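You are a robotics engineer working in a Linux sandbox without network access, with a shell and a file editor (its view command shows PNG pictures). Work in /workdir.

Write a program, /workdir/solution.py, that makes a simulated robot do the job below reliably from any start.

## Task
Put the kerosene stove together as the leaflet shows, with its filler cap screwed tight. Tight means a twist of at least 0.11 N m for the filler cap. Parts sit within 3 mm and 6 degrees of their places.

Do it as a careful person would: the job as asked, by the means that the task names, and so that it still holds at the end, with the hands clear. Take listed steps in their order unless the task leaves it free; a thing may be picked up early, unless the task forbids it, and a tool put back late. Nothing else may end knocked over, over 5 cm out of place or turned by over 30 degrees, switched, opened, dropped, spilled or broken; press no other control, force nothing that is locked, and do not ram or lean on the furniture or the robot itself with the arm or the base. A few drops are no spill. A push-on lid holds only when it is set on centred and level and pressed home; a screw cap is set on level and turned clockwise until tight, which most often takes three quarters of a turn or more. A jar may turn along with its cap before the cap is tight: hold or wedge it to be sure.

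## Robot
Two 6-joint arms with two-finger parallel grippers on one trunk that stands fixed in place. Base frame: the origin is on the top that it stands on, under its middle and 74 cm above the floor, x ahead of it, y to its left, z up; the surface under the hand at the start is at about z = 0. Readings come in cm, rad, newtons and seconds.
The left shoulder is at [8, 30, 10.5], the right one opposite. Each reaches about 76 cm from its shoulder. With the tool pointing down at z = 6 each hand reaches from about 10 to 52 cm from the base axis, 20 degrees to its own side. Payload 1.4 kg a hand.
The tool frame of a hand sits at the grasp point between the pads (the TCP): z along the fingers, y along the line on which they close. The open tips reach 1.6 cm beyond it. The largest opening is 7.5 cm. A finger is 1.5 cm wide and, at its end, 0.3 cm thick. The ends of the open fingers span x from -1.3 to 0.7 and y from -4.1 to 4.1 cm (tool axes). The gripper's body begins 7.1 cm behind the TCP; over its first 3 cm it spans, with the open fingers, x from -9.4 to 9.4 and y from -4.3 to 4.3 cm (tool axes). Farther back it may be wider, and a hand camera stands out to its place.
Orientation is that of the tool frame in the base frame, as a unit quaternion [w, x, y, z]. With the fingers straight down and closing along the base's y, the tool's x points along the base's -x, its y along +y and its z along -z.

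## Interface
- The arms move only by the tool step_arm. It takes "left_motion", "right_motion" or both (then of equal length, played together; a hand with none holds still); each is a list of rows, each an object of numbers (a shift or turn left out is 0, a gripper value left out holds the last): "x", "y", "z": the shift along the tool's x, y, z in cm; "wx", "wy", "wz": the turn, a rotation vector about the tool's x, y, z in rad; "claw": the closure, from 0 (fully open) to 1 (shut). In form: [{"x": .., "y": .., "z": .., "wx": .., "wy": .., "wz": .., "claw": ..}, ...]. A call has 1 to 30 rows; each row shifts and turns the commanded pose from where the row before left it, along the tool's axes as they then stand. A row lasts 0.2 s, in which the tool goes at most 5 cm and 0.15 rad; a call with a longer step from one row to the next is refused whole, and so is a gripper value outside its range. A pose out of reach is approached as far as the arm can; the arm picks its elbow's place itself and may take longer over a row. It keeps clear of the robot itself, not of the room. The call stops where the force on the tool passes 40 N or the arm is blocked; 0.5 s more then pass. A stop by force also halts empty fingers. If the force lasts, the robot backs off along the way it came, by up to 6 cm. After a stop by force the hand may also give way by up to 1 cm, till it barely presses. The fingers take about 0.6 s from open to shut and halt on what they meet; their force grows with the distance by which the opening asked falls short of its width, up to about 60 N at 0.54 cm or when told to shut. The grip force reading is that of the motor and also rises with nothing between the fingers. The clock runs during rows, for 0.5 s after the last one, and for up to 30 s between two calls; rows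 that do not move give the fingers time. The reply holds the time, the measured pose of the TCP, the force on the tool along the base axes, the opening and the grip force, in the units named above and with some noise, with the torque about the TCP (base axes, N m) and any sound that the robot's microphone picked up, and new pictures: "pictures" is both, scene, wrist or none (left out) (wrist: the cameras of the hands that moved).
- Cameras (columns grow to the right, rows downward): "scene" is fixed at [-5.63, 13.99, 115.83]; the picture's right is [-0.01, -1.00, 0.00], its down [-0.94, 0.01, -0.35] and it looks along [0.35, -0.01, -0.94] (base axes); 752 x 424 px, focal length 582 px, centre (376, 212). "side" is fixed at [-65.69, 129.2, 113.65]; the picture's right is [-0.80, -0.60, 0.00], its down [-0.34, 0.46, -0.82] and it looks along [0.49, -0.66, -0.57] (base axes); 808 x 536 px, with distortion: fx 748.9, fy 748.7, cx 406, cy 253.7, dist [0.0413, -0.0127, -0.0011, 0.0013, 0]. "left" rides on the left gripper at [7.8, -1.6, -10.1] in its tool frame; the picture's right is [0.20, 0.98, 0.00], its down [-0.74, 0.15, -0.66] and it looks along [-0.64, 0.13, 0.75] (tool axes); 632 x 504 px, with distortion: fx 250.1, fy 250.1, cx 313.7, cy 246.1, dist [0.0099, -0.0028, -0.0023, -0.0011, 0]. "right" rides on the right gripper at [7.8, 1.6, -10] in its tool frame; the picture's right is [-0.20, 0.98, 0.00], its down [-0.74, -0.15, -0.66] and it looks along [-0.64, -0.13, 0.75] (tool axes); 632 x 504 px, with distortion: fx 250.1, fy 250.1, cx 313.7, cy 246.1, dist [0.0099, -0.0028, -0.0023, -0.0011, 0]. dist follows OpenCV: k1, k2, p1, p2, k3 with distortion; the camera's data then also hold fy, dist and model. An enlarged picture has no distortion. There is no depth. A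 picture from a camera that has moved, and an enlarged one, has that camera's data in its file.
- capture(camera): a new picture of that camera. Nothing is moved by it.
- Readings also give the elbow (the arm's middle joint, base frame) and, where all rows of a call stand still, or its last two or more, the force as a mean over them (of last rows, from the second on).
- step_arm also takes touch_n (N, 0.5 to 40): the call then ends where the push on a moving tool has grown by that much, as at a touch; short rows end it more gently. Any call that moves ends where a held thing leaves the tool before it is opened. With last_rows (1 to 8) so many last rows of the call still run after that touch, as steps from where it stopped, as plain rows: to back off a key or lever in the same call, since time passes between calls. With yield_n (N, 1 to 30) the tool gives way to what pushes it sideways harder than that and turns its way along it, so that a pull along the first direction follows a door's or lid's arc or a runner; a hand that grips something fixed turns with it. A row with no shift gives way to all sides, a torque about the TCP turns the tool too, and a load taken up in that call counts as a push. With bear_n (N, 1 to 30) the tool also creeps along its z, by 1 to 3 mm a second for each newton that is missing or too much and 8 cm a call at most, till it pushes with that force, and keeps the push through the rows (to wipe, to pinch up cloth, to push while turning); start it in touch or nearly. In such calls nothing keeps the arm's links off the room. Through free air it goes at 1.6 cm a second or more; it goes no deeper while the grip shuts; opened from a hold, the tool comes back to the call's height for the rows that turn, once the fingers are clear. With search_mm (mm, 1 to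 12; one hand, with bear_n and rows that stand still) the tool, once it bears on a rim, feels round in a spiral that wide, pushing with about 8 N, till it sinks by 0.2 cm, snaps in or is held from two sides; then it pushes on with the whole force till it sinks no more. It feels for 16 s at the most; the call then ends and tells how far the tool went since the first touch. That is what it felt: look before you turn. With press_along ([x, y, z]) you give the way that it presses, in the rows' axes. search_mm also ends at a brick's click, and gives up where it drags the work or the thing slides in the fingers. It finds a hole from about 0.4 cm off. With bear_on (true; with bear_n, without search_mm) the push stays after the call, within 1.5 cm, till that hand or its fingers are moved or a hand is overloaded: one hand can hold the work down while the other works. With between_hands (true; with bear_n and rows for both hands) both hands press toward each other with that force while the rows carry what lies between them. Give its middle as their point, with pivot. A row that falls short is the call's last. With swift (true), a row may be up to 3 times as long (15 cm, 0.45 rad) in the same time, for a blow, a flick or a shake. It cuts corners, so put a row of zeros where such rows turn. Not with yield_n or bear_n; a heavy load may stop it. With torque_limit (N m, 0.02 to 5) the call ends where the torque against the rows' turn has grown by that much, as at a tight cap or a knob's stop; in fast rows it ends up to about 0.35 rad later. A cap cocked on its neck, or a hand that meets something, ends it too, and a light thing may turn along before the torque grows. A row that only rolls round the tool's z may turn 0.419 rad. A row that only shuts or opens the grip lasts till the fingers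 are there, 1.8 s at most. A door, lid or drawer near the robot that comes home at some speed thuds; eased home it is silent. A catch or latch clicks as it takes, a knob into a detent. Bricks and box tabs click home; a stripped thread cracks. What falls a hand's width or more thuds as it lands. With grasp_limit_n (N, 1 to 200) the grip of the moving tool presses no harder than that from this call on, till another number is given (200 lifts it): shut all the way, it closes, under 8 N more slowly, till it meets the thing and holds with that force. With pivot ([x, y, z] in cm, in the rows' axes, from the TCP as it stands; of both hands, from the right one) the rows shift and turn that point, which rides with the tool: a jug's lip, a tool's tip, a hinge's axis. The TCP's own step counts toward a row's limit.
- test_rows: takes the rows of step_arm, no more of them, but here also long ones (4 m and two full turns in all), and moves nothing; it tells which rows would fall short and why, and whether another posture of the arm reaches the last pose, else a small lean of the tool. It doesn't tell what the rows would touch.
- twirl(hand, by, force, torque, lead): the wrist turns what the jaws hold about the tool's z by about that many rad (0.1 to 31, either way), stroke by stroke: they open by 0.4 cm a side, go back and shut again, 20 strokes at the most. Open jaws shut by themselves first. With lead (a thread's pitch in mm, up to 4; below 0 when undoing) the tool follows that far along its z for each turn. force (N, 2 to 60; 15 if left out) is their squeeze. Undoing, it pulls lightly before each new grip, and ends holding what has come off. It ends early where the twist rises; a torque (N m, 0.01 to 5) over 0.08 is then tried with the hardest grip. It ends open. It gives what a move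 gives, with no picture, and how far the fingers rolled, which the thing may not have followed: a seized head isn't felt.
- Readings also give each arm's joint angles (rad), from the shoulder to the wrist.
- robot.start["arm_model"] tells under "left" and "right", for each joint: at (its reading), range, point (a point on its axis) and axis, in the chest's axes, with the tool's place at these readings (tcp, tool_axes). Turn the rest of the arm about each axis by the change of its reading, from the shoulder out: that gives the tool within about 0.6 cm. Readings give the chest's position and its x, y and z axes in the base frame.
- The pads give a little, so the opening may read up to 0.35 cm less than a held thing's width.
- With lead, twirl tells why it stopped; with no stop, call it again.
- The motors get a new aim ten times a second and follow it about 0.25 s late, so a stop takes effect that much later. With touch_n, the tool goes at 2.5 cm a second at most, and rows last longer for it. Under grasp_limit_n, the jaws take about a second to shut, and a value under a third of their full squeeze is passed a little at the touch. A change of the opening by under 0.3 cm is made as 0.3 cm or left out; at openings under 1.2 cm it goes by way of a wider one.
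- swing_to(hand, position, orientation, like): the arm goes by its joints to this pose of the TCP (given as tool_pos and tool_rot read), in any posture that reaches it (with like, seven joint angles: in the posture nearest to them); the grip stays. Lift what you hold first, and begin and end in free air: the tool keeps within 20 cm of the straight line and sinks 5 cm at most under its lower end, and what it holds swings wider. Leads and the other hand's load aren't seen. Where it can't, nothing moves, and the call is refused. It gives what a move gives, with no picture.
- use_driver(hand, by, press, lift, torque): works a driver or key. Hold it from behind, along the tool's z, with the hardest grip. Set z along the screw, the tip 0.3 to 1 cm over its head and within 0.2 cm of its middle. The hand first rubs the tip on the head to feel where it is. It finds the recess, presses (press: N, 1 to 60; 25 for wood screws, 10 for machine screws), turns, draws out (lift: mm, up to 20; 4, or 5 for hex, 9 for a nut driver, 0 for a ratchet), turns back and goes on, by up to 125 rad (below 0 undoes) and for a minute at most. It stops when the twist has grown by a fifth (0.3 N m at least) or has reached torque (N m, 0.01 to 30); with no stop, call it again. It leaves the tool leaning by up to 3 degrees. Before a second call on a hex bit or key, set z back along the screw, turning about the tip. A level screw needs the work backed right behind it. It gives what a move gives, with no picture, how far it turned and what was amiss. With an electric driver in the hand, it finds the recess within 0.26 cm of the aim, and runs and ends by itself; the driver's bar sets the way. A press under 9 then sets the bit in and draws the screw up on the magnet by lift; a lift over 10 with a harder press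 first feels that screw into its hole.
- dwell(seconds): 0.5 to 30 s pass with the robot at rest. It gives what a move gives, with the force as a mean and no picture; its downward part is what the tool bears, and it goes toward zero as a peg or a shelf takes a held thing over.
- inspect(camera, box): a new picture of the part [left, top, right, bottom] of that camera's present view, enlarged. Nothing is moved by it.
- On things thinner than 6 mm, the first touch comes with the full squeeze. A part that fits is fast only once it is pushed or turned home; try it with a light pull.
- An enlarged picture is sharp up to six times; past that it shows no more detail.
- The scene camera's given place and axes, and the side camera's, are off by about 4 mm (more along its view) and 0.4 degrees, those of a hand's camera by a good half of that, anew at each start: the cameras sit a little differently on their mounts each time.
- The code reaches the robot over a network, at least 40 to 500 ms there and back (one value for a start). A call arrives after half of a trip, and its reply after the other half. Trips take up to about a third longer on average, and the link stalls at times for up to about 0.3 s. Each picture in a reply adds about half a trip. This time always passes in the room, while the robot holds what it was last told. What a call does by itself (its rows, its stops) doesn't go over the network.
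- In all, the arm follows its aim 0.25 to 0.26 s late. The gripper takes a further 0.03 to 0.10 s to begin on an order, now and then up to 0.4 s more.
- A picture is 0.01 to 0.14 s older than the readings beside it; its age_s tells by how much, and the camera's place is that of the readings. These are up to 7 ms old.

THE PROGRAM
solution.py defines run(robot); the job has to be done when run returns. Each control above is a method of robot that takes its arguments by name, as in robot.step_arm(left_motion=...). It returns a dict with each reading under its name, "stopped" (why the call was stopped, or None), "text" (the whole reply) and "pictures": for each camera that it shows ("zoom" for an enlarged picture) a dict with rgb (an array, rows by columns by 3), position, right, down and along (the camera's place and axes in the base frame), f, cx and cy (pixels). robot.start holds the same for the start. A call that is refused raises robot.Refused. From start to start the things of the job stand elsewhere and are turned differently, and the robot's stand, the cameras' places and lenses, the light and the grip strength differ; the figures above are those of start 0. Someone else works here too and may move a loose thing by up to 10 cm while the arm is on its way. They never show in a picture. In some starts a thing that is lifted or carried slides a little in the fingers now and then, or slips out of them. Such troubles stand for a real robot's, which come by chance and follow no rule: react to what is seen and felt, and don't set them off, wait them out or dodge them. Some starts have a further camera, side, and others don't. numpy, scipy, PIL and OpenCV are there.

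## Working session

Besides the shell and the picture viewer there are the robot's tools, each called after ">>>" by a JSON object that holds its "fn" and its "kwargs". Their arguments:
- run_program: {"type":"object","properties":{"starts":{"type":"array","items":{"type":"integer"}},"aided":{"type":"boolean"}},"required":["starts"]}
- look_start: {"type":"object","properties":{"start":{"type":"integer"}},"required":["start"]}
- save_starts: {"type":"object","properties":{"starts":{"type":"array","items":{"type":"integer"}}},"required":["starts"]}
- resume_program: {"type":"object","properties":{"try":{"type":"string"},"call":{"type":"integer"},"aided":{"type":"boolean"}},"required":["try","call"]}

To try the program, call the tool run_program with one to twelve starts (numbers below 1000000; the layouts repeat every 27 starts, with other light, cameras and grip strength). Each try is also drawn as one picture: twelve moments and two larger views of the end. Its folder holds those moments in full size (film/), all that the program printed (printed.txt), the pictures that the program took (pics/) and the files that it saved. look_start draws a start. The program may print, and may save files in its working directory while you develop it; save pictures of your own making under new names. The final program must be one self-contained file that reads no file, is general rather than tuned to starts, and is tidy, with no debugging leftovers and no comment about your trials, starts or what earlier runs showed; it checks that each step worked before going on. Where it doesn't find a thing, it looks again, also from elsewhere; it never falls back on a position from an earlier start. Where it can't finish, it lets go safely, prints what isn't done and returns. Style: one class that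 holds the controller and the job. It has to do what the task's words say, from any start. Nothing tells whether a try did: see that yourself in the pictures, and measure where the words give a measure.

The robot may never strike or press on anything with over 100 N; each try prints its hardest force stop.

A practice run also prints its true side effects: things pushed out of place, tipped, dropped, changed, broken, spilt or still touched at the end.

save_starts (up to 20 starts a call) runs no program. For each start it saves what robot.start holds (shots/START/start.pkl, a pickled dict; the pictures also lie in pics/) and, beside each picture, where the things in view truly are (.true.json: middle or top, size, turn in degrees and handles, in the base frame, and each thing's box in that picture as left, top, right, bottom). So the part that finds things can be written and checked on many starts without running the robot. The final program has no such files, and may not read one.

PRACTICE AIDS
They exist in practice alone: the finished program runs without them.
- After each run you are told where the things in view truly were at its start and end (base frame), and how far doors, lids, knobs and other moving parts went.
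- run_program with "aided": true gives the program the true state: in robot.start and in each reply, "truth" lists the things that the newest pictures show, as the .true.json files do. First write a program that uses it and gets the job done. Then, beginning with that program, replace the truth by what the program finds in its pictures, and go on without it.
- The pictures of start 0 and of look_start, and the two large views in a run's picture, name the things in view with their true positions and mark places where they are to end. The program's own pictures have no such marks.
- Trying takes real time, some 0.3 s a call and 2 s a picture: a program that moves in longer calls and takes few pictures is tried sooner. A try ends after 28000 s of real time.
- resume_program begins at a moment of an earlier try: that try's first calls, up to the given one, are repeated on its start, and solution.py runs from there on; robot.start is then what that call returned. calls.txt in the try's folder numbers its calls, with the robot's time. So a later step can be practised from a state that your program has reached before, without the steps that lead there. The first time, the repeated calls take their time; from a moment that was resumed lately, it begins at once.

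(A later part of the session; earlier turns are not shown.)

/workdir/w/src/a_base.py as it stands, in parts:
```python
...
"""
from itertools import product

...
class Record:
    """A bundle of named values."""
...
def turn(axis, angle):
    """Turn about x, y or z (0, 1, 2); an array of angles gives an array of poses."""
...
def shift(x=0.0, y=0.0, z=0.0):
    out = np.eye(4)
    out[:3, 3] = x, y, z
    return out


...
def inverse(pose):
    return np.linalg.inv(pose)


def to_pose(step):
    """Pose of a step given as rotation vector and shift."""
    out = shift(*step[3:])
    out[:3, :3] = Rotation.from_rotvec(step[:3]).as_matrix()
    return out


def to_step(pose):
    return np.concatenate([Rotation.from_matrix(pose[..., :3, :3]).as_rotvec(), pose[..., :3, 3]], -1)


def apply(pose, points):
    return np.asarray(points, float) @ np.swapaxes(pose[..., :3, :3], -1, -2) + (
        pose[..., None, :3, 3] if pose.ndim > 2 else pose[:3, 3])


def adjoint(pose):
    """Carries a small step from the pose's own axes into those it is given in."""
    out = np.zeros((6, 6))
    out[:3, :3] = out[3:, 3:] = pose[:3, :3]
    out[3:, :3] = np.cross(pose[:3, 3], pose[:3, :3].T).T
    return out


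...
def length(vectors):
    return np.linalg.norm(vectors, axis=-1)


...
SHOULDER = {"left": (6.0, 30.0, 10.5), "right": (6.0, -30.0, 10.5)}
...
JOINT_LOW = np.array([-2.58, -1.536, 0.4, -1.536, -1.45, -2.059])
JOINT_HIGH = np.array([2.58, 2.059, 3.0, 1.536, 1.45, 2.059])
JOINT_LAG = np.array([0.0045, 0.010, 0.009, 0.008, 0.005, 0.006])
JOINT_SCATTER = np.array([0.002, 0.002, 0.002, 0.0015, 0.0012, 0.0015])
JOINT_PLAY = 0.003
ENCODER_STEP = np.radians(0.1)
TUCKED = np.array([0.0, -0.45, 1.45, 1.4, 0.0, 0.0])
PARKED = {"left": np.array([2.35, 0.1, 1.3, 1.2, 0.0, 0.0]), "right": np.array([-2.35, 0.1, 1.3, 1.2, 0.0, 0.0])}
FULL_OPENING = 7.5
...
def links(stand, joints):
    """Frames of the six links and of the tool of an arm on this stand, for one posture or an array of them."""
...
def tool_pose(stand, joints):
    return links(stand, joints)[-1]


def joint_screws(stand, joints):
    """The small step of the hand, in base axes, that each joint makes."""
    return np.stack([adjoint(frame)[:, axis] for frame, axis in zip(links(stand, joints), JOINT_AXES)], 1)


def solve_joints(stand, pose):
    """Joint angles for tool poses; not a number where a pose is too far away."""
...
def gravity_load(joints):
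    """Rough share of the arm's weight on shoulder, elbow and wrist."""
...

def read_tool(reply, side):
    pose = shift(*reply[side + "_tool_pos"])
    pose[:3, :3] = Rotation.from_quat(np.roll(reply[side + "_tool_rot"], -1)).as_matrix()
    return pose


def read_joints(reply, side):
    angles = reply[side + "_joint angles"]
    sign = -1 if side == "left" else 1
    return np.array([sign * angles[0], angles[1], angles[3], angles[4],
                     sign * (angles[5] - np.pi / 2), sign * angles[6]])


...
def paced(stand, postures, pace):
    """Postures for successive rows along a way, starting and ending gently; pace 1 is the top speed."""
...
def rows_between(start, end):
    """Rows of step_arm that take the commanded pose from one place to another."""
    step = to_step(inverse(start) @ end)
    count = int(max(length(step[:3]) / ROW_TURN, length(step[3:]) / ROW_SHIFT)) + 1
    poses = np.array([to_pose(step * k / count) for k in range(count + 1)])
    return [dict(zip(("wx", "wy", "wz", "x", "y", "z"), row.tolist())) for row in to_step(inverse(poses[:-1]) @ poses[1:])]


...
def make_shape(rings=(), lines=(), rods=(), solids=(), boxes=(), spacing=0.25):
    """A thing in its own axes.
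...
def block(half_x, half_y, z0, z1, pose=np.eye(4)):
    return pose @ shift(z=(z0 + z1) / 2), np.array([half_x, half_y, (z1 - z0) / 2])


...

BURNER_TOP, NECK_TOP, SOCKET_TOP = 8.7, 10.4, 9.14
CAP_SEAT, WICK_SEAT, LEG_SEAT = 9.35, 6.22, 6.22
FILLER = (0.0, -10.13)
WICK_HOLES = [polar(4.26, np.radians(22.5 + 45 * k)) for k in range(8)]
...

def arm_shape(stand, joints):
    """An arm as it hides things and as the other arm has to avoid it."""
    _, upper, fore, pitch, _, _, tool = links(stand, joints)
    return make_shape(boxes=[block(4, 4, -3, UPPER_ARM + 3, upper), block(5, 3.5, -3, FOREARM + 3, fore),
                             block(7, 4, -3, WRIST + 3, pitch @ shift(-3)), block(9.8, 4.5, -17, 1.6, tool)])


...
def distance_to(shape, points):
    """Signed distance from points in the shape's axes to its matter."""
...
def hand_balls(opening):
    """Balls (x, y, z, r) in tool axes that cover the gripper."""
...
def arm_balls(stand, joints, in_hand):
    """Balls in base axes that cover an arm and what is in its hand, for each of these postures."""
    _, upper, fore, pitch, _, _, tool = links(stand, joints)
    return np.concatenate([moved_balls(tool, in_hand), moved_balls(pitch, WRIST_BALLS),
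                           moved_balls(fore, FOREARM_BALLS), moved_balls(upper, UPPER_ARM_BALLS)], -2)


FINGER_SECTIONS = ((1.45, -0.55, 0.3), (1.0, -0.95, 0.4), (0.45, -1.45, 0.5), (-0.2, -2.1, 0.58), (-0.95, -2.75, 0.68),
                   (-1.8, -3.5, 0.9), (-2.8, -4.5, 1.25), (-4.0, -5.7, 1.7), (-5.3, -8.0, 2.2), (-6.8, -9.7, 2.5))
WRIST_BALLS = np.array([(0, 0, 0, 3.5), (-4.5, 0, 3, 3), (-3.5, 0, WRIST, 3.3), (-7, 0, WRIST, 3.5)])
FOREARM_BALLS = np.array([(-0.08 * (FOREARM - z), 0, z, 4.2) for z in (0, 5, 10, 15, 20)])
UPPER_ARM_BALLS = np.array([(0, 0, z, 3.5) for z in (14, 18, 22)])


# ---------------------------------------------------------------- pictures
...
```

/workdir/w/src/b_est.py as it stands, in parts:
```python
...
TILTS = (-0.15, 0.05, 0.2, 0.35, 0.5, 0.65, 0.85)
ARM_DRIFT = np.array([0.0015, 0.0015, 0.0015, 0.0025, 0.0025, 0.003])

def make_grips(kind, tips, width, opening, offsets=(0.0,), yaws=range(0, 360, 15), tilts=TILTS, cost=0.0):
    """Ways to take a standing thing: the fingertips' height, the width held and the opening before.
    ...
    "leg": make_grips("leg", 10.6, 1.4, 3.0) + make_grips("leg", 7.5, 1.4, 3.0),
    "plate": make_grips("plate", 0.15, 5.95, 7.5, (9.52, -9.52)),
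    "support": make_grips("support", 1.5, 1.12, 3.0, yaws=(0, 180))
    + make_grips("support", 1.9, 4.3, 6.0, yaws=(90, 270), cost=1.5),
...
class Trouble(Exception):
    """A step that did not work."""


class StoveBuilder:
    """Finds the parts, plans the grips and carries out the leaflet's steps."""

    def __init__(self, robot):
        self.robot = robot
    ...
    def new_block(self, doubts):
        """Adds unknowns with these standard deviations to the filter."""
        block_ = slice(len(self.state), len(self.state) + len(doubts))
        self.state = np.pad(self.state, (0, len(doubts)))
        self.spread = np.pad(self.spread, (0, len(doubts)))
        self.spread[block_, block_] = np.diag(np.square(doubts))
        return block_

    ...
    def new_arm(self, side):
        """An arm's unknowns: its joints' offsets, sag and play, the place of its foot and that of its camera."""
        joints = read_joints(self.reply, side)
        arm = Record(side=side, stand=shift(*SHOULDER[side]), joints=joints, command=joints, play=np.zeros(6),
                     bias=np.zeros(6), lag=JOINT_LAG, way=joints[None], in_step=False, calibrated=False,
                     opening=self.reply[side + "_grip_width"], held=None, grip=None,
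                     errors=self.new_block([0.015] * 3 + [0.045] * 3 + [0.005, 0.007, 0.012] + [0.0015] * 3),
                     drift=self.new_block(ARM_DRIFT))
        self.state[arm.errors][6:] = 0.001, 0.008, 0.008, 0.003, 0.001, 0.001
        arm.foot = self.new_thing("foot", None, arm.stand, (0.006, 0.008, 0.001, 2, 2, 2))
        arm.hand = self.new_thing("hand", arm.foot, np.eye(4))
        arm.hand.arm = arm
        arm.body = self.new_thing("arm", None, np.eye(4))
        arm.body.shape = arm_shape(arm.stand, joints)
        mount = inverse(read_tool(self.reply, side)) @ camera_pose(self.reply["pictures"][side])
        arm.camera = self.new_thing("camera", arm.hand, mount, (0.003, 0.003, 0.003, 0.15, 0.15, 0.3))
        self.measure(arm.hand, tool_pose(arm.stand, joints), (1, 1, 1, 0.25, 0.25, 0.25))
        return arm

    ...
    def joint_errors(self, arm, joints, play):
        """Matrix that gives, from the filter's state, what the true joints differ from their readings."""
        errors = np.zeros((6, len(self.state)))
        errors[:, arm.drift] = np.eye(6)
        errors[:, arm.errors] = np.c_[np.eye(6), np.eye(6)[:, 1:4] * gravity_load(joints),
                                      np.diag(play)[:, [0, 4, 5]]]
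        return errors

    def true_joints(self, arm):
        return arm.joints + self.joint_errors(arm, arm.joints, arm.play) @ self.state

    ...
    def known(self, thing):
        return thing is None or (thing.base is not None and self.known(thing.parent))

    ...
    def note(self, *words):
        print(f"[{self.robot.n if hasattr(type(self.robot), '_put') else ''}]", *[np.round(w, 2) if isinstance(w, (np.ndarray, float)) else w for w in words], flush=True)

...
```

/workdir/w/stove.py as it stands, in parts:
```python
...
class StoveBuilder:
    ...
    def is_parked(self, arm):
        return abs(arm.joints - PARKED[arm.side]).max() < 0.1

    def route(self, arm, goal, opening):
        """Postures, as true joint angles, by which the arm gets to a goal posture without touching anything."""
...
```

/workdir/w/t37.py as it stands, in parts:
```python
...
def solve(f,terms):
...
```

```bash
cd /workdir/w; cat t20.py t21.py t23.py t24.py t27.py t35.py solution_dev.py; ls; ls ../runs | tail -30
```

```text
from dbg import *
ims=[]
for s in map(int,sys.argv[1:]):
    b,v=survey_builder(s); t0=time.time()
    b.learn_table(v); m=b.match; log=[]
    def mm(*a,**k):
        f=m(*a,**k); log.append(f); return f
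    b.match=mm; out=[]
    for t in [b.tank,b.plate,b.drum,b.wide,b.narrow,b.spreader,b.wick_rack,b.leg_rack,b.cap]+b.supports:
        log.clear(); ok=b.find(v,t); out.append(t.kind[:4]+('' if ok else ' MISSED')+' '+'/'.join('%d'%(100*x) for x in sorted(f.share for f in log)[::-1][:2]))
    print(s,'%.0fs'%(time.time()-t0),'; '.join(out))
    ims.append(topmap(b,v)); del b.match; b.robot=None; b.reply=None
    pickle.dump(b,open(f'/workdir/w/lay/{s}.pkl','wb'))
mont(ims,4,'/workdir/w/m0.png',.75,labels=sys.argv[1:])
from dbg import *
def load_layout(s):
    b=pickle.load(open(f'/workdir/w/lay/{s}.pkl','rb'))
    for a in b.arms: a.joints=PARKED[a.side].copy(); a.body.shape=arm_shape(a.stand,a.joints); a.calibrated=True
    return b
def parked(b,x): x.joints=PARKED[x.side].copy(); x.body.shape=arm_shape(x.stand,x.joints)
if __name__=='__main__':
  for s in map(int,sys.argv[1:]):
    b=load_layout(s); t0=time.time(); out=[]; tr=0
    for things,seats in b.steps:
        things=list(things); seats=list(seats); o=things[0].kind[:4]+':'; n=0
        while things:
            n+=1
            try:
                if n>12: raise Trouble('loop')
                p=b.plan(things,seats)
                o+=' %s%.0f(%.1f)%s'%(p.arm.side[0],p.cost,p.grip.tilt,'' if p.seat.parent else '>'); a=p.arm; t1=time.time()
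                for x in b.arms:
                    if x is not a: parked(b,x)
                try:
                    P=b.pose(p.thing); q=b.posture(a,shift(z=b.rise(p.thing,p.grip))@P@p.hold); b.route(a,q,p.grip.opening)
                    b.state[a.errors]=0; a.joints=b.posture(a,shift(z=b.free_height(p.thing,P)+.3)@P@p.hold)
                    b.put(p.thing,a.hand,inverse(p.hold)); a.held=p.thing
                    T=b.pose(p.seat.parent)@p.target
                    b.route(a,b.posture(a,shift(z=max(p.seat.depth+1.5,b.free_height(p.thing,T)))@T@p.hold),p.grip.width)
                except Trouble as e: o+='NOWAY'+('h' if a.held else 'e')
                T=b.pose(p.seat.parent)@p.target; a.held=None; a.joints=b.posture(a,shift(z=b.rise(p.thing,p.grip))@T@p.hold); tr+=time.time()-t1
            except Trouble:
                p=Record(thing=things[0],seat=seats[0],target=seats[0].pose); o+=' NONE'
            b.put(p.thing,p.seat.parent,p.target)
            if p.seat.parent: things.remove(p.thing); seats.remove(p.seat)
        out.append(o)
    print(s,'%.0fs/%.0fs'%(time.time()-t0,tr),' '.join(out),flush=True)
from sim import *
from t21 import load_layout
for s in map(int,sys.argv[1:]):
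    b=load_layout(s); b.robot=F=Fake(b,pickle.load(open(f'../shots/{s}/start.pkl','rb'))); b.reply=F.r()
    for a in b.arms: a.command=a.joints.copy(); a.way=a.joints[None]; a.calibrated=False
    b.see=lambda *a,**k: True; b.see_fingers=lambda *a: None; b.survey=lambda: None; b.unfold=lambda a: None
    tk=b.take
    def take(job): F.width=job.grip.width; tk(job)
    b.take=take; b.note=lambda *a: print(*a) if a[0] in('=====','stroke') else None
    b.build()
import sys; sys.path.insert(0,'/workdir/w')
from dbg import *
run=sys.argv[1]; a,b=int(sys.argv[2]),int(sys.argv[3]); side=sys.argv[4]
L=calls(run)
for n in range(a,min(b+1,len(L))):
    name,k,r=L[n]
    kk={x:(len(v) if isinstance(v,list) and x.endswith('motion') else v) for x,v in k.items() if x not in('orientation',)}
    if side+'_tool_pos' in r:
        print(n,name,kk,'t',r['t'],'pos',r[side+'_tool_pos'],'q',read_joints(r,side),'F',r[side+'_force'],'T',r[side+'_wrist_torque'],'w',r[side+'_grip_width'],r[side+'_finger_force'],r['stopped'] or '')
    else: print(n,name,kk)
from dbg import *
run=sys.argv[1]; ns=list(map(int,sys.argv[3:])); L=calls(run); fs=[]
for n in ns:
    for c in L[n][2]['pictures']: fs.append((n,picfile(run,n,c)))
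mont([f for _,f in fs],int(sys.argv[2]),'/tmp/m.png',labels=[n for n,_ in fs])
import re,sys,glob,collections,numpy as np
np.set_printoptions(precision=2,suppress=True,linewidth=200)
rows=collections.defaultdict(list)
for f in sorted(glob.glob(f'../runs/{sys.argv[1]}_start*/log.txt')):
    s=f.split('start')[1].split('/')[0]; cur=None; L=open(f).read().split('\n')
    for i,l in enumerate(L):
        m=re.search(r'===== (.*?) (left|right) \S+ tilt (\S+)',l)
        if m: cur=dict(s=s,kind=m[1],tilt=m[3],dips=[],miss=0)
        if cur is None: continue
        num=lambda: np.array(re.search(r'\] \w+ \[([^\]]*)\]',l)[1].split(),float)
        if '] dip' in l: cur['dips'].append(num()[5])
        if ']   miss' in l: cur['miss']+=1
        if '] down' in l: cur['down']=num()[3:]
        if '] seated' in l:
            cur['seated']=num(); m=re.search(r'(True|False) share (\S+)',L[i-1]); cur['see']=m and (m[1][0],m[2]); rows[cur['kind']].append(cur)
for k,rs in rows.items():
    if len(sys.argv)>2 and k.split()[0] not in sys.argv[2:]: continue
    print(k)
    for r in rs: print('  ',r['s'],r['tilt'],'n',r['miss'],'dips',np.array(r['dips']).round(0),'down',np.round(r.get('down',0),1),'seat',r['seated'][[0,1,3,4,5]].round(1),*(r['see'] or ()))
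import sys,time,traceback; sys.path.insert(0,'/workdir/w')
from stove import *
from px import Proxy
np.set_printoptions(suppress=True,linewidth=200)
def run(robot):
    so=sys.stdout; sys.stdout=open('log.txt','w')
    import shutil; shutil.copy('/workdir/w/stove.py','stove_used.py')
    b=StoveBuilder(Proxy(robot))
    try: b.build()
    except Exception: traceback.print_exc(file=sys.stdout); so.write('EXCEPTION\n')
    finally: print('cpu',time.process_time()); sys.stdout.flush(); sys.stdout=so
__pycache__
body_data.pkl
body_fit.pkl
bound.pkl
build.py
cams10.pkl
dbg.py
dev.py
ef.py
fits.pkl
fits2.pkl
fits_012_start11.pkl
fits_012_start16.pkl
fits_012_start17.pkl
fits_012_start18.pkl
fits_012_start22.pkl
fits_012_start3.pkl
fits_012_start5.pkl
kin.py
lay
lg.py
m0.png
m1.png
m2.png
mont.py
moves.pkl
o1.txt
o2.txt
obs3.pkl
px.py
rp.py
s_body.py
s_geo.py
s_survey.py
sim.py
solution_dev.py
src
stove.py
t1.py
t10.py
t11.py
t12.py
t13.py
t14.py
t15.py
t16.py
t17.py
t18.py
t19.py
t2.py
t20.py
t21.py
t22.py
t23.py
t24.py
t25.py
t26.py
t27.py
t28.py
t29.py
t3.py
t30.py
t31.py
t32.py
t33.py
t34.py
t35.py
t36.py
t37.py
t4.py
t5.py
t6.py
t7.py
t8.py
t9.py
tab.py
tp.pkl
tp2.pkl
vis0.py
008_start6
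009_start12
009_start21
010_start0
010_start1
010_start11
010_start13
010_start14
010_start15
010_start3
010_start4
010_start5
010_start7
010_start8
010_start9
011_start11
011_start3
011_start5
012_start11
012_start16
012_start17
012_start18
012_start22
012_start24
012_start3
012_start5
013_start0
013_start22
013_start3
013_start5
```

```bash
cd /workdir/w; cat dbg.py sim.py build.py; tail -40 t34.py; cat t37.py
```

```text
import sys,pickle,time,cv2,numpy as np,json
sys.path.insert(0,'/workdir/w')
from mont import mont
np.set_printoptions(precision=3,suppress=True,linewidth=200)
import stove as S
from stove import *
def overlay(b,view,things,k=1,im=None,col=(0,0,255)):
    if im is None: im=cv2.resize(np.ascontiguousarray(view.rgb[...,::-1]),None,fx=k,fy=k,interpolation=cv2.INTER_CUBIC if k>1 else cv2.INTER_AREA)
    for t in things:
        P,_,_=b.edges_in_view(view,t)
        for u in project(view,apply(b.pose(t,view.camera),P)): cv2.circle(im,(int(((u[0]+.5)*k-.5)*8),int(((u[1]+.5)*k-.5)*8)),5,col,-1,cv2.LINE_AA,3)
    return im

from px import *
class R8:
    def __init__(s,L): s.start=L[0][2]; s.q=[r for n,k,r in L if k.get('camera')=='scene']
    def capture(s,**k): return s.q.pop(0)
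    inspect=capture
import glob,os
def survey_builder(s):
    """builder with arms parked and the scene view of layout s"""
    runs=sorted(glob.glob(f'/workdir/runs/*_start{s}/calls.pkl'))
    if runs:
        run=runs[0].split('/')[-2]; L=calls(run); i=[n for n,c in enumerate(L) if c[0]=='capture' and c[1]['camera']=='scene'][0]
        L=[(c[0],c[1],fill(run,n,c[2])) for n,c in enumerate(L[:i+10]) if n==0 or n>=i]; q=PARKED
    else:
        L=pickle.load(open(f'/workdir/runs/008_start{s}/log.pkl','rb')); q={h:np.array([0,-1.1,1,-.3,0,0]) for h in PARKED}
    b=StoveBuilder(R8(L))
    for a in b.arms: a.body.shape=arm_shape(a.stand,q[a.side])
    v=b.scene_view()
    return b,v
def topmap(b,v):
    im=edge_map(v,b.pose(b.scene),0)[1][...,::-1].copy(); im[b.table==0]//=2
    for t in b.solid_things():
        if t.kind not in ('arm','trunk'):
            P=apply(b.pose(t),t.shape.points); e=b.pose(b.scene)[:3,3]; P=e+(P-e)*(e[2]/(e[2]-P[:,2:]))
            for u in (P[:,:2]-(MAP_X[0],MAP_Y[0]))/MAP_STEP: cv2.circle(im,(int(u[0]),int(u[1])),1,(0,0,255),-1)
    return np.ascontiguousarray(im.transpose(1,0,2)[::-1,::-1])
"""A stand-in robot for dry runs: ideal joints, blank pictures."""
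from dbg import *
class Fake:
    class Refused(Exception): pass
    def __init__(s,b,start):
        s.b=b; s.start=start; s.T={h:tool_pose(shift(*SHOULDER[h]),PARKED[h]) for h in PARKED}; s.w={h:7.5 for h in PARKED}; s.t=0; s.width=1
    def r(s):
        out={'t':s.t,'stopped':None,'text':''}
        for h in s.T:
            q=solve_joints(shift(*SHOULDER[h]),s.T[h]); g=-1 if h=='left' else 1
            out[h+'_joint angles']=[g*q[0],q[1],0,q[2],q[3],g*q[4]+np.pi/2,g*q[5]]; out[h+'_grip_width']=s.w[h]; out[h+'_force']=[0,0,0]; out[h+'_finger_force']=0; out[h+'_wrist_torque']=[0,0,0]
        return out
    def step_arm(s,**k):
        for h in s.T:
            rows=k.get(h+'_motion',[]); assert len(rows)<=30
            for r in rows:
                st=np.array([r.get(x,0) for x in ('wx','wy','wz','x','y','z')],float); assert length(st[:3])<=.15 and length(st[3:])<=5
                s.T[h]=s.T[h]@to_pose(st); s.t+=.2
                if 'claw' in r: s.w[h]=7.5*(1-r['claw']) if r['claw']<1 else s.width
        s.t+=.8; return s.r()
    def swing_to(s,hand,position,orientation):
        s.T[hand]=read_tool({hand+'_tool_pos':position,hand+'_tool_rot':orientation},hand); return s.r()
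    def twirl(s,**k): return s.r()
    def capture(s,camera): return {'pictures':{camera:s.start['pictures'][camera]}}
    def inspect(s,camera,box): return {'pictures':{'zoom':s.start['pictures'][camera]}}
import glob
s=''.join(open(f).read() for f in sorted(glob.glob('/workdir/w/src/[a-z]_*.py')))
open('/workdir/w/stove.py','w').write(s)
from dbg import *
from scipy.optimize import least_squares
pos,bnd=pickle.load(open('body_data.pkl','rb')); st=shift(*SHOULDER['left'])
Q=np.vstack([bnd,pos]); nb=len(bnd)
base,up,fore,pitch,yaw,roll,tool=links(st,Q)
HB=hand_balls(7.5); nh=len(HB)
A=arm_balls(st,Q,HB)[:,:-3]; H=moved_balls(inverse(up)@tool,HB); HW=A[:,:nh+len(WRIST_BALLS)]
def cyl(P,x,y,r,z): 
    b=np.stack([np.hypot(P[...,0]-x,P[...,1]-y)-r,P[...,2]-z],-1); return (length(np.maximum(b,0))+np.minimum(b.max(-1),0)-P[...,3]).min(1)
def box(P,c,h):
    b=abs(P[...,:3]-c)-h; return (length(np.maximum(b,0))+np.minimum(b.max(-1),0)-P[...,3]).min(1)
C=A.copy(); C[...,:3]=apply(inverse(shift(z=10)@turn(1,-.35)),A[...,:3].reshape(-1,3)).reshape(A.shape[:2]+(3,))
x0=np.array([5.2,4.5, 4,11.5, 1.7,1.7,0, 4.2,14, 3.8,10.2,.8, 0,3.5,3.5])
names='trunk0 trunk1 col base other plate oplate upper'.split()
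def allg(x):
    return np.c_[cyl(A,0,0,*x[:2]),cyl(A,0,0,*x[2:4]),box(C,(x[6],0,25),(x[4],x[5],25)),cyl(HW,6,30,*x[7:9]),cyl(A,6,-30,*x[7:9]),box(HW,(6,30,0),x[9:12]),box(A,(6,-30,0),x[9:12]),box(H,(x[12],0,13),(x[13],x[14],15))]
g=allg(x0)
for i,n in enumerate(names):
    s=g[:nb].argmin(1)==i
    if s.any(): print(n,s.sum(),np.percentile(g[:nb][s,i],[5,25,50,75,95]).round(1),'pos',np.sort(g[nb:,i])[[0,3,10,30]].round(1))
def res(x):
    m=allg(x).min(1); return np.r_[m[:nb],np.minimum(m[nb:],0),.05*(x-x0)]
x=least_squares(res,x0,loss='soft_l1',f_scale=.5,max_nfev=20).x; print(x.round(1)); g=allg(x)
for i,n in enumerate(names):
    s=g[:nb].argmin(1)==i
    if s.any(): print(n,s.sum(),np.percentile(g[:nb][s,i],[5,25,50,75,95]).round(1),'pos',np.sort(g[nb:,i])[[0,3,10,30]].round(1))
from dbg import *
from scipy.optimize import least_squares
def setup(f):
    R=pickle.load(open(f,'rb')); side=max(('left','right'),key=lambda s:sum(r['side']==s for r in R)); R=[r for r in R if r['side']==side]
    if '17' in f or '11' in f: R=[r for r in R if r['n']<330]
    if 'start5' in f: R=[r for r in R if r['kind']!='spreader']
    nums=sorted({r['num'] for r in R if r['kind']!='hand'})
    for r in R:
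        C=MODEL_NOISE+np.linalg.inv(r['info']+np.diag([1,1,1,.01,.01,.01])); r['W']=np.linalg.cholesky(np.linalg.inv(C)).T
        r['g']=gravity_load(r['q']); r['dir']=np.clip((r['q']-r['cmd'])/.004,-1,1)
    W0={n:[r['world'] for r in R if r['num']==n][0] for n in nums}
    return side,R,nums,W0
TERMS={'sag':3,'play':6,'len':4,'gain':6,'skew':12,'dir':6}
def fk(foot,q,e):
    l=e['len']; s=e['skew'].reshape(6,2)
    def sk(i,ax): 
        v=np.zeros(6); v[[k for k in range(3) if k!=ax]]=s[i]; return to_pose(v) if s.any() else np.eye(4)
    return foot@turn(2,q[0])@shift(SHOULDER_OFFSET+l[0])@sk(1,1)@turn(1,q[1])@shift(z=UPPER_ARM+l[1])@sk(2,1)@turn(1,q[2]-ELBOW_BEND)@shift(z=FOREARM+l[2])@sk(3,1)@turn(1,q[3]+ELBOW_BEND)@shift(z=WRIST+l[3])@sk(4,0)@turn(0,q[4])@sk(5,2)@turn(2,q[5])@shift(*TOOL)
def solve(f,terms):
    side,R,nums,W0=setup(f)
    def un(x):
        e={k:np.zeros(n) for k,n in TERMS.items()}; i=18+6*len(nums)
        for t in terms: e[t]=x[i:i+TERMS[t]]; i+=TERMS[t]
        return e
    def errs(x):
        e=un(x); foot=shift(*SHOULDER[side])@to_pose(x[6:12]); mount=R[0]['mount0']@to_pose(x[12:18]); W={n:W0[n]@to_pose(x[18+6*i:24+6*i]) for i,n in enumerate(nums)}; out=[]
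        for r in R:
            q=r['q']+x[:6]+np.r_[0,e['sag']*r['g'],0,0]+e['play']*r['play']+e['gain']*r['q']+e['dir']*r['dir']
            P=inverse(mount) if r['kind']=='hand' else inverse(fk(foot,q,e)@mount)@W[r['num']]
            out.append(to_step(inverse(r['pose'])@P))
        return out
    pri=np.r_[[.015]*3,[.045]*3,.006,.008,.001,2,2,2,[.004]*3,.2,.2,.4,np.tile([.002,.002,.1,1,1,.03],len(nums)),np.hstack([np.full(TERMS[t],{'len':.5}.get(t,.02)) for t in terms])]
    def res(x): return np.r_[np.hstack([r['W']@d for r,d in zip(R,errs(x))]),x/pri]
    x=np.zeros(len(pri))
    for it in range(12):
        r=res(x)
        if it in(0,2,5): J=np.array([(res(x+1e-4*p*e)-r)/(1e-4*p) for p,e in zip(pri,np.eye(len(x)))]).T
        w=1/np.sqrt(1+(r/2)**2) if it>1 else np.ones(len(r)); w[-len(x):]=1
        x=x-np.linalg.solve(J.T@(J*w[:,None]),J.T@(w*r))
    r=res(x); s=Record(x=x,cost=(4*(np.sqrt(1+(r/2)**2)-1)).sum())
    E=errs(s.x); T=np.array([d for r,d in zip(R,E) if r['kind']=='tank' and not r['zoom']]); A=[d[5] for r,d in zip(R,E) if r.get('after')]
    print(f[-12:-4],terms,'cost',round(s.cost),'n',len(R),'tank rms',(T.std(0)*[1e3,1e3,1e3,10,10,10]).round(1),'after z',np.round(np.mean(A)*10,2),{t:(un(s.x)[t]*(10 if t=='len' else 1e3)).round(1) for t in terms[-1:]},flush=True)
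for f in sys.argv[1:]:
    for terms in(['sag'],['sag','play'],['sag','play','len'],['sag','play','gain'],['sag','play','skew'],['sag','play','dir']): solve(f,terms)
```

View /workdir/start0/pics/000_side.png

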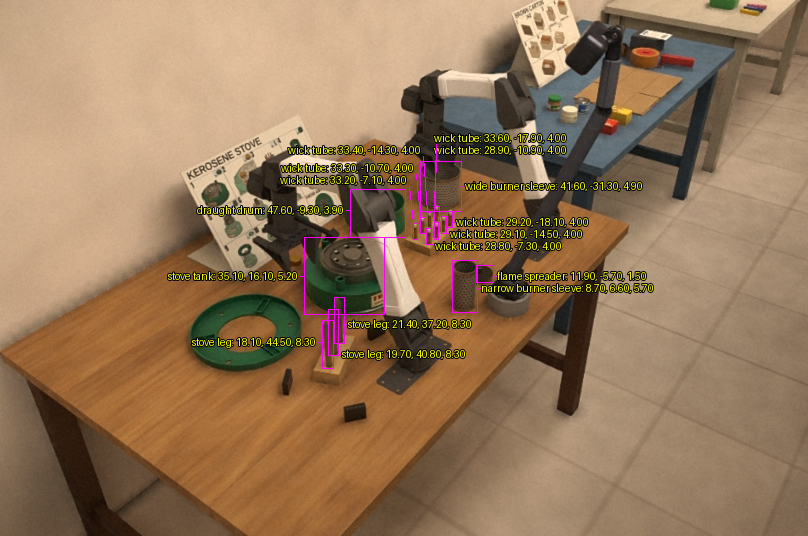

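```bash
cd /workdir/w; cp -r src src_012; python3 - <<'EOF'
import re
def sub(f,a,b,n=1):
    s=open(f).read(); assert s.count(a)>=1,(f,a); open(f,'w').write(s.replace(a,b) if n==0 else s.replace(a,b,n))
A='src/a_base.py'
sub(A,'''JOINT_LAG = np.array([0.0045, 0.010, 0.009, 0.008, 0.005, 0.006])
''','''JOINT_GIVE = np.array([0.01, 0.01, 0.016, 0.083, 0.09, 0.12]) / 100
''')
sub(A,'''def read_tool(reply, side):''','''def joint_lag(joints):
    """How far friction holds each joint behind its command."""
    return np.array([0.0052, 0.0033 + 0.004 * abs(gravity_load(joints)[0]), 0.0095, 0.008, 0.006, 0.0065])


def read_tool(reply, side):''')
sub(A,'''BURNER_TOP, NECK_TOP, SOCKET_TOP = 8.7, 10.4, 9.14
CAP_SEAT, WICK_SEAT, LEG_SEAT = 9.35, 6.22, 6.22
''','''TANK_TOP, BURNER_FLOOR, BURNER_TOP, NECK_TOP, SOCKET_TOP = 6.07, 8.58, 8.7, 10.4, 9.14
CAP_LOOSE, CAP_TIGHT = 10.05, 9.63
''')
sub(A,'''

def arm_shape(stand, joints):''','''# The room around the robot's body that its own guard does not let the arms enter.
GUARDED = make_shape(
    solids=[(0, 0, 0, 5.3, -9, 5), (0, 0, 0, 3.3, 0, 9.4)] + [(x, y, 0, 3.6, 0, 15.6) for x, y, _ in SHOULDER.values()],
    boxes=[block(1.5, 1.3, 0, 50, shift(z=10) @ turn(1, -0.35))]
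    + [block(3.5, 10.9, -9, 5.8, shift(x, y)) for x, y, _ in SHOULDER.values()])
WEIGHTS = {"plate": 2.8, "drum": 1.8, "wide sleeve": 1.3, "narrow sleeve": 0.7, "spreader": 0.6, "leg": 0.5,
           "support": 1.1, "wick tube": 0.15, "cap": 0.3}


def arm_shape(stand, joints):''')
sub(A,'''

FINGER_SECTIONS = (''','''

def body_gap(stand, joints, in_hand):
    """How far an arm keeps from the guarded room around the body, and its hand from its own upper arm."""
    _, upper, *_, tool = links(stand, joints)
    balls = arm_balls(stand, joints, BULKY_BALLS)[..., :-len(UPPER_ARM_BALLS), :]
    gaps = distance_to(GUARDED, balls[..., :3].reshape(-1, 3)).reshape(balls.shape[:-1]) - balls[..., 3]
    near, axis = apply(inverse(upper) @ tool, in_hand[:, :3]), np.array([-3.6, 0, 25.5])
    along = np.clip(near @ axis / (axis @ axis), 0, 1)[..., None] * axis
    return np.minimum(gaps.min(-1), (length(near - along) - in_hand[:, 3] - 4.2).min(-1))


FINGER_SECTIONS = (''')
sub(A,'''UPPER_ARM_BALLS = np.array([(0, 0, z, 3.5) for z in (14, 18, 22)])
''','''UPPER_ARM_BALLS = np.array([(0, 0, z, 3.5) for z in (14, 18, 22)])
BULKY_BALLS = np.array([ball for ball in hand_balls(5.0) if ball[3] > 1 or ball[2] > 1.2])
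''')
B='src/b_est.py'
sub(B,'''        arm = Record(side=side, stand=shift(*SHOULDER[side]), joints=joints, command=joints, play=np.zeros(6),
                     bias=np.zeros(6), lag=JOINT_LAG, way=joints[None], in_step=False, calibrated=False,
                     opening=self.reply[side + "_grip_width"], held=None, grip=None,
                     errors=self.new_block([0.015] * 3 + [0.045] * 3 + [0.005, 0.007, 0.012] + [0.0015] * 3),
                     drift=self.new_block(ARM_DRIFT))
        self.state[arm.errors][6:] = 0.001, 0.008, 0.008, 0.003, 0.001, 0.001
''','''        arm = Record(side=side, stand=shift(*SHOULDER[side]), joints=joints, way=joints[None], play=np.zeros(6),
                     command=joints, in_step=False, bias=np.zeros(6), droop=np.zeros(6), friction=np.ones(6),
                     opening=self.reply[side + "_grip_width"], held=None, grip=None, calibrated=False, shunned=[],
                     errors=self.new_block(ARM_ERRORS[:, 1]), drift=self.new_block(ARM_DRIFT))
        self.state[arm.errors] = ARM_ERRORS[:, 0]
''')
sub(B,'''joints' offsets, sag and play, the''','''joints' errors, the''')
sub(B,'''        errors[:, arm.errors] = np.c_[np.eye(6), np.eye(6)[:, 1:4] * gravity_load(joints),
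                                      np.diag(play)[:, [0, 4, 5]]]
''','''        errors[:, arm.errors] = np.c_[np.eye(6), np.diag(joints - MID_POSTURE), np.diag(play),
                                      np.eye(6)[:, 1:4] * gravity_load(joints)]
''')
sub(B,'''ARM_DRIFT = ''','''# Usual value and doubt of the joints' offsets, scale errors, play and sag.
ARM_ERRORS = np.array([(0, 0.015)] * 3 + [(0, 0.045)] * 3
                      + [(scale, 0.006) for scale in (-0.002, 0.005, -0.004, -0.001, -0.007, 0)]
                      + [(0.0022, 0.001)] + [(0.001, 0.001)] * 5 + [(0.003, 0.005), (0.01, 0.007), (0.004, 0.01)])
MID_POSTURE = np.array([0, 0.4, 1.5, 1.0, 0, 0])
ARM_DRIFT = ''')
sub(B,'''    "plate": make_grips("plate", 0.15, 5.95, 7.5, (9.52, -9.52)),
''','''    "plate": make_grips("plate", 0.12, 5.95, 7.5, (9.52,), (60, 180, 300))
    + make_grips("plate", 0.12, 5.95, 7.5, (-9.52,), (0, 120, 240))
    + make_grips("plate", 0.65, 0.3, 2.4, (12.35, -12.35), cost=4),
''')
EOF
cat > src/c_motion.py <<'EOF'

    # ------------------------------------------------------------ moving

    def order(self, control, **arguments):
        """Calls a control that moves the robot and takes in the readings."""
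        try:
            self.reply = getattr(self.robot, control)(**arguments)
        except self.robot.Refused as refusal:
            raise Trouble(f"a move was refused: {refusal}") from None
        for arm in self.arms:
            joints = np.round(read_joints(self.reply, arm.side) / ENCODER_STEP) * ENCODER_STEP
            steps = np.diff(np.vstack([arm.joints, arm.way + joints - arm.way[-1]]), axis=0)
            for step in steps:
                arm.play = np.clip(arm.play - step / JOINT_PLAY, -1, 1)
            travel = abs(steps).sum(0)
            kept = np.exp(-travel - 0.3 * travel.max())
            self.state[arm.drift] *= kept
            self.spread[arm.drift] *= kept[:, None]
            self.spread[:, arm.drift] *= kept
            self.spread[arm.drift, arm.drift] += np.diag(ARM_DRIFT ** 2 * (1 - kept ** 2) + (travel > 0) * ENCODER_STEP ** 2 / 12)
            arm.joints, arm.way, arm.opening = joints, joints[None], self.reply[arm.side + "_grip_width"]
            arm.body.shape = arm_shape(arm.stand, joints)
        stopped = self.reply["stopped"] or ("out of reach" in self.reply["text"] and "out of reach")
        if stopped:
            for arm in self.arms:
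                arm.command, arm.in_step = arm.joints, False
            raise Stopped(stopped)

    def swing(self, arm, joints):
        """Goes to a posture by an absolute order, after which the commanded pose is known."""
        pose = tool_pose(arm.stand, joints)
        self.order("swing_to", hand=arm.side, position=pose[:3, 3].tolist(), like=self.reply[arm.side + "_joint angles"],
                   orientation=np.roll(Rotation.from_matrix(pose[:3, :3]).as_quat(), 1).tolist())
        arm.command, arm.in_step = joints, True

    def droop(self, arm, joints):
        """How far the soft joints give way under the weight of the held part."""
        middle = tool_pose(arm.stand, joints) @ self.pose(arm.held, arm.hand) @ shift(z=0.4 * arm.held.shape.height)
        rising = (adjoint(shift(*-middle[:3, 3])) @ joint_screws(arm.stand, joints))[5]
        return JOINT_GIVE * WEIGHTS[arm.held.kind] * rising

    def move(self, arm, stretches, pace=0.85, opening=None, free=True, bearing=True, **options):
        """Follows lists of postures, given as joint readings, and slows down at the end of each list.

        Each command leads its joint by what friction holds it back and, if the hand bears a part, by its droop.
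        Moves in free air improve that lead.
        """
        way = arm.joints[None]
        for postures in stretches:
            way = np.vstack([way, paced(arm.stand, np.vstack([way[-1], postures]), pace)[1:]])
        steps, lag = np.diff(way, axis=0), arm.friction * joint_lag(way[-1])
        lead = np.clip(arm.command - arm.joints - arm.bias - arm.droop, -1.2 * lag, 1.2 * lag)
        span = abs(steps).sum(0)
        arm.bias = arm.bias * np.exp(-0.3 * span.max())
        rows = []
        for step, joints in zip(steps, way[1:]):
            lead = lead + np.minimum(abs(step) / 0.001, 1) * (np.sign(step) * lag - lead)
            arm.droop = self.droop(arm, joints) if arm.held and bearing else np.zeros(6)
            command = joints + arm.bias + lead + arm.droop
            rows += rows_between(tool_pose(arm.stand, arm.command), tool_pose(arm.stand, command))
            arm.command = command
        if opening is not None:
            rows[0]["claw"] = 1 - opening / FULL_OPENING
        parts = np.array_split(rows, (len(rows) + 29) // 30)
        for part, stretch in zip(parts, np.array_split(np.vstack([way, way[-1]]), len(parts))):
            arm.way = stretch
            self.order("step_arm", **{arm.side + "_motion": list(part)}, **options)
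        miss = way[-1] - arm.joints
        if free and abs(miss).max() > 0.06:
            arm.in_step = False
            raise Trouble(f"the {arm.side} arm fell short")
        if free:
            miss = np.clip(miss, -0.015, 0.015) * (span > 0.002)
            arm.bias = np.clip(arm.bias + 0.5 * miss, -0.035, 0.035)
            arm.friction = np.clip(arm.friction + 0.15 * miss * np.sign(lead) / lag, 0.4, 2)

    def unfold(self, arm):
        """From the starting posture up, back and aside, clear of the scene camera's view."""
        tucked = np.r_[arm.joints[0], TUCKED[1:]]
        self.move(arm, [[arm.joints + (0, -0.3, -0.1, 0, 0, 0), tucked, np.r_[PARKED[arm.side][0], TUCKED[1:]]]], free=False)
        self.swing(arm, PARKED[arm.side])

    def posture(self, arm, tools):
        """The true joint angles for true tool poses."""
        return solve_joints(self.pose(arm.foot), tools)

    def offsets(self, arm):
        """Roughly, what the true joints differ from their readings."""
        return self.joint_errors(arm, MID_POSTURE, np.zeros(6)) @ self.state

    def readings_for(self, arm, postures):
        """The joint readings at which the arm, going by these true postures, has them."""
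        if np.isnan(postures).any():
            raise Trouble(f"a place is out of the {arm.side} arm's reach")
        play, last, offsets, readings = arm.play, self.true_joints(arm), self.offsets(arm), []
        for joints in postures:
            play = np.where(abs(joints - last) > 2e-4, np.sign(last - joints), play)
            readings.append(joints - self.joint_errors(arm, joints - offsets, play) @ self.state)
            last = joints
        return np.clip(readings, JOINT_LOW + 0.02, JOINT_HIGH - 0.02)

    def travel(self, arm, goal, opening=None):
        """Goes to a true posture by a free way, and meanwhile sets the opening."""
        if not arm.in_step:
            with suppress(Trouble):
                self.swing(arm, arm.joints + arm.bias + arm.droop)
        stops = self.route(arm, goal, max(arm.opening, opening or 0))
        self.move(arm, self.readings_for(arm, stops)[:, None], opening=opening)

    def park(self, arm):
        if not self.is_parked(arm):
            self.travel(arm, PARKED[arm.side] + self.offsets(arm))

    def glide(self, arm, goals, pace=0.4, **options):
        """Takes the hand along straight lines to these true poses."""
        start, postures = self.pose(arm.hand), []
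        for goal in goals:
            step = to_step(inverse(start) @ goal)
            count = int(length(step[3:]) + 10 * length(step[:3])) + 1
            postures += [self.posture(arm, start @ to_pose(step * (k + 1) / count)) for k in range(count)]
            start = goal
        self.move(arm, [self.readings_for(arm, postures)], pace, **options)

    def lift(self, arm, height):
        self.glide(arm, [shift(z=height) @ self.pose(arm.hand)], free=False)

    def miss(self, thing, goal):
        """The turn and shift, in base axes, that would bring a thing to a goal pose."""
        pose = self.pose(thing)
        return np.r_[to_step(goal @ inverse(pose))[:3], goal[:3, 3] - pose[:3, 3]]

    def nudge(self, arm, thing, goal, slack, **options):
        """A small move of the hand or what it holds.  A joint that moves stops a little amiss, so few are used."""
        joints = self.true_joints(arm)
        slopes = adjoint(shift(*-self.pose(thing)[:3, 3])) @ joint_screws(self.pose(arm.foot), joints) / np.array(slack)[:, None]
        wanted = self.miss(thing, goal) / slack
        best = np.inf, None
        for used in list(product((0, 1), repeat=6))[1:]:
            part = slopes * used
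            change = np.linalg.solve(part.T @ part + np.eye(6) * 300, part.T @ wanted)
            cost = ((wanted - part @ change) ** 2).sum() + ((part * JOINT_SCATTER) ** 2).sum() + 300 * change @ change
            best = min(best, (cost, change), key=lambda one: one[0])
        self.move(arm, [self.readings_for(arm, [joints + best[1]])], 0.3, **options)

    def settle(self, arm, thing, goal, slack):
        """Nudges the hand or what it holds until it is at a goal pose within the slack."""
        for _ in range(6):
            self.note("  miss", self.miss(thing, goal) * 10)
            if abs(self.miss(thing, goal) / slack).max() < 1:
                return
            self.nudge(arm, thing, goal, slack)

    def set_fingers(self, arm, opening):
        self.order("step_arm", **{arm.side + "_motion": [{"claw": 1 - min(opening / FULL_OPENING, 1)}]})
EOF
python3 - <<'EOF'
def sub(f,a,b,n=1):
    s=open(f).read(); assert s.count(a)>=1,(f,a); open(f,'w').write(s.replace(a,b) if n==0 else s.replace(a,b,n))
sub('/workdir/w/src/a_base.py','from itertools import product','from contextlib import suppress\nfrom itertools import product')
sub('/workdir/w/src/b_est.py','''    """A step that did not work."""

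''','''    """A step that did not work."""


class Stopped(Trouble):
    """A move that the robot ended early."""

''')
EOF
grep -n "STOP\|stroke\|cap \[" ../runs/012_start{3,5,16}/log.txt | cut -c1-220 | head -50; grep -n " turn " ../runs/012_start3/log.txt | tail -8 | cut -c1-220
```

```text
../runs/012_start3/log.txt:7:[14]   find cap [ 0.   -0.    0.   19.15 16.79 -0.  ]
../runs/012_start3/log.txt:40:[33] stroke [-54.93  75.07 125.07]
../runs/012_start3/log.txt:51:[44] cap [ 0.03  0.03  0.    0.02 -0.04  9.85] [-0.    0.   -1.42 40.6  19.65 -0.01]
../runs/012_start3/log.txt:66:[59] cap [ 0.03  0.03  0.    0.02 -0.04  9.78] [ 0.    0.   -1.42 40.6  19.65 -0.01]
../runs/012_start3/log.txt:84:[77] cap [ 0.03  0.02 -0.    0.03 -0.05  9.71] [ 0.    0.   -1.42 40.6  19.65 -0.01]
../runs/012_start3/log.txt:100:[93] cap [ 0.03  0.03 -0.    0.02 -0.05  9.61] [ 0.    0.   -1.42 40.6  19.66 -0.01]
../runs/012_start3/log.txt:106:[98] STOP the left arm stopped: stopped in row 6 (left hand): the torque grew by the amount asked; the commanded pose is now the measured one
../runs/012_start3/log.txt:109:[99] STOP the left arm stopped: stopped in row 3 (left hand): the torque grew by the amount asked; the commanded pose is now the measured one
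../runs/012_start5/log.txt:7:[14]   find cap [-0.   -0.    0.   10.97 -9.35 -0.  ]
../runs/012_start5/log.txt:45:[33] stroke [-225.4  -45.4  -45.4]
../runs/012_start5/log.txt:59:[47] cap [-0.01 -0.03  0.   -0.04  0.05  9.97] [  0.     0.     3.11  32.49 -25.56   0.01]
../runs/012_start5/log.txt:75:[63] cap [-0.02 -0.03 -0.   -0.03  0.05  9.88] [  0.     0.     3.11  32.5  -25.56   0.01]
../runs/012_start5/log.txt:90:[78] cap [-0.02 -0.03 -0.   -0.02  0.05  9.79] [  0.     0.     3.11  32.5  -25.56   0.01]
../runs/012_start5/log.txt:95:[82] STOP the right arm stopped: stopped in row 3 (right hand): the torque grew by the amount asked; the commanded pose is now the measured one
../runs/012_start5/log.txt:109:[95] cap [-0.02 -0.03  0.   -0.03  0.05  9.7 ] [  0.     0.     3.11  32.5  -25.56   0.01]
../runs/012_start5/log.txt:126:[112] cap [-0.02 -0.03 -0.   -0.03  0.05  9.58] [  0.     0.     3.11  32.5  -25.56   0.01]
../runs/012_start5/log.txt:129:[114] STOP the right arm stopped: stopped in row 3 (right hand): the torque grew by the amount asked; the commanded pose is now the measured one
../runs/012_start16/log.txt:7:[14]   find cap [ 0.   -0.    0.   20.97 61.52  0.  ]
../runs/012_start16/log.txt:46:[32] stroke [-50.01 119.99 129.99]
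../runs/012_start16/log.txt:59:[45] cap [ 0.02  0.02  0.    0.03 -0.05  9.88] [ 0.   -0.   -1.57 34.55 24.45  0.01]
../runs/012_start16/log.txt:75:[61] cap [ 0.02  0.02  0.    0.02 -0.04  9.76] [ 0.   -0.   -1.57 34.55 24.45  0.01]
../runs/012_start16/log.txt:90:[76] cap [ 0.03  0.02  0.    0.03 -0.04  9.72] [ 0.   -0.   -1.57 34.55 24.45  0.01]
../runs/012_start16/log.txt:105:[91] cap [ 0.02  0.03  0.    0.03 -0.04  9.62] [ 0.   -0.   -1.57 34.54 24.45  0.01]
../runs/012_start16/log.txt:111:[96] STOP the left arm stopped: stopped in row 5 (left hand): the torque grew by the amount asked; the commanded pose is now the measured one
../runs/012_start16/log.txt:114:[97] STOP the left arm stopped: stopped in row 3 (left hand): the torque grew by the amount asked; the commanded pose is now the measured one
95:[88] turn 11.12 miss [ 0.01  0.03 -0.02 -0.18 -0.16  0.92] F [2.4, 0.5, 1.1] T [-0.04, 0.12, 0.09] 3.05
96:[89] turn 11.41 miss [-0.    0.02 -0.09  0.22 -0.59  1.27] F [3.7, 1.8, -0.4] T [-0.03, 0.25, 0.08] 3.05
97:[90] turn 11.69 miss [ 0.02  0.05 -0.04 -0.02 -0.39  1.05] F [0.7, -1.0, -0.2] T [0.04, -0.02, 0.07] 3.05
102:[95] turn 11.98 miss [ 0.04  0.06 -0.02 -0.42 -0.1  -1.11] F [0.2, 1.5, 3.4] T [0.0, 0.09, 0.08] 3.05
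103:[96] turn 12.26 miss [ 0.01  0.09 -0.07 -0.46 -0.29 -0.71] F [0.5, 1.9, 5.2] T [0.0, 0.01, 0.12] 3.05
104:[97] turn 12.55 miss [ 0.02  0.11 -0.2  -0.57 -0.25 -0.79] F [-0.5, 0.7, 3.5] T [0.11, -0.02, 0.18] 3.05
107:[98] turn 12.84 miss [ 0.08  0.12 -1.25 -1.49 -0.55 -0.83] F [-0.6, -0.8, 1.5] T [0.01, 0.0, -0.1] 3.05
110:[99] turn 13.12 miss [ 0.1   0.11 -4.04 -1.29 -0.33 -0.82] F [-0.7, -0.6, -0.1] T [0.12, 0.03, -0.08] 3.05
```

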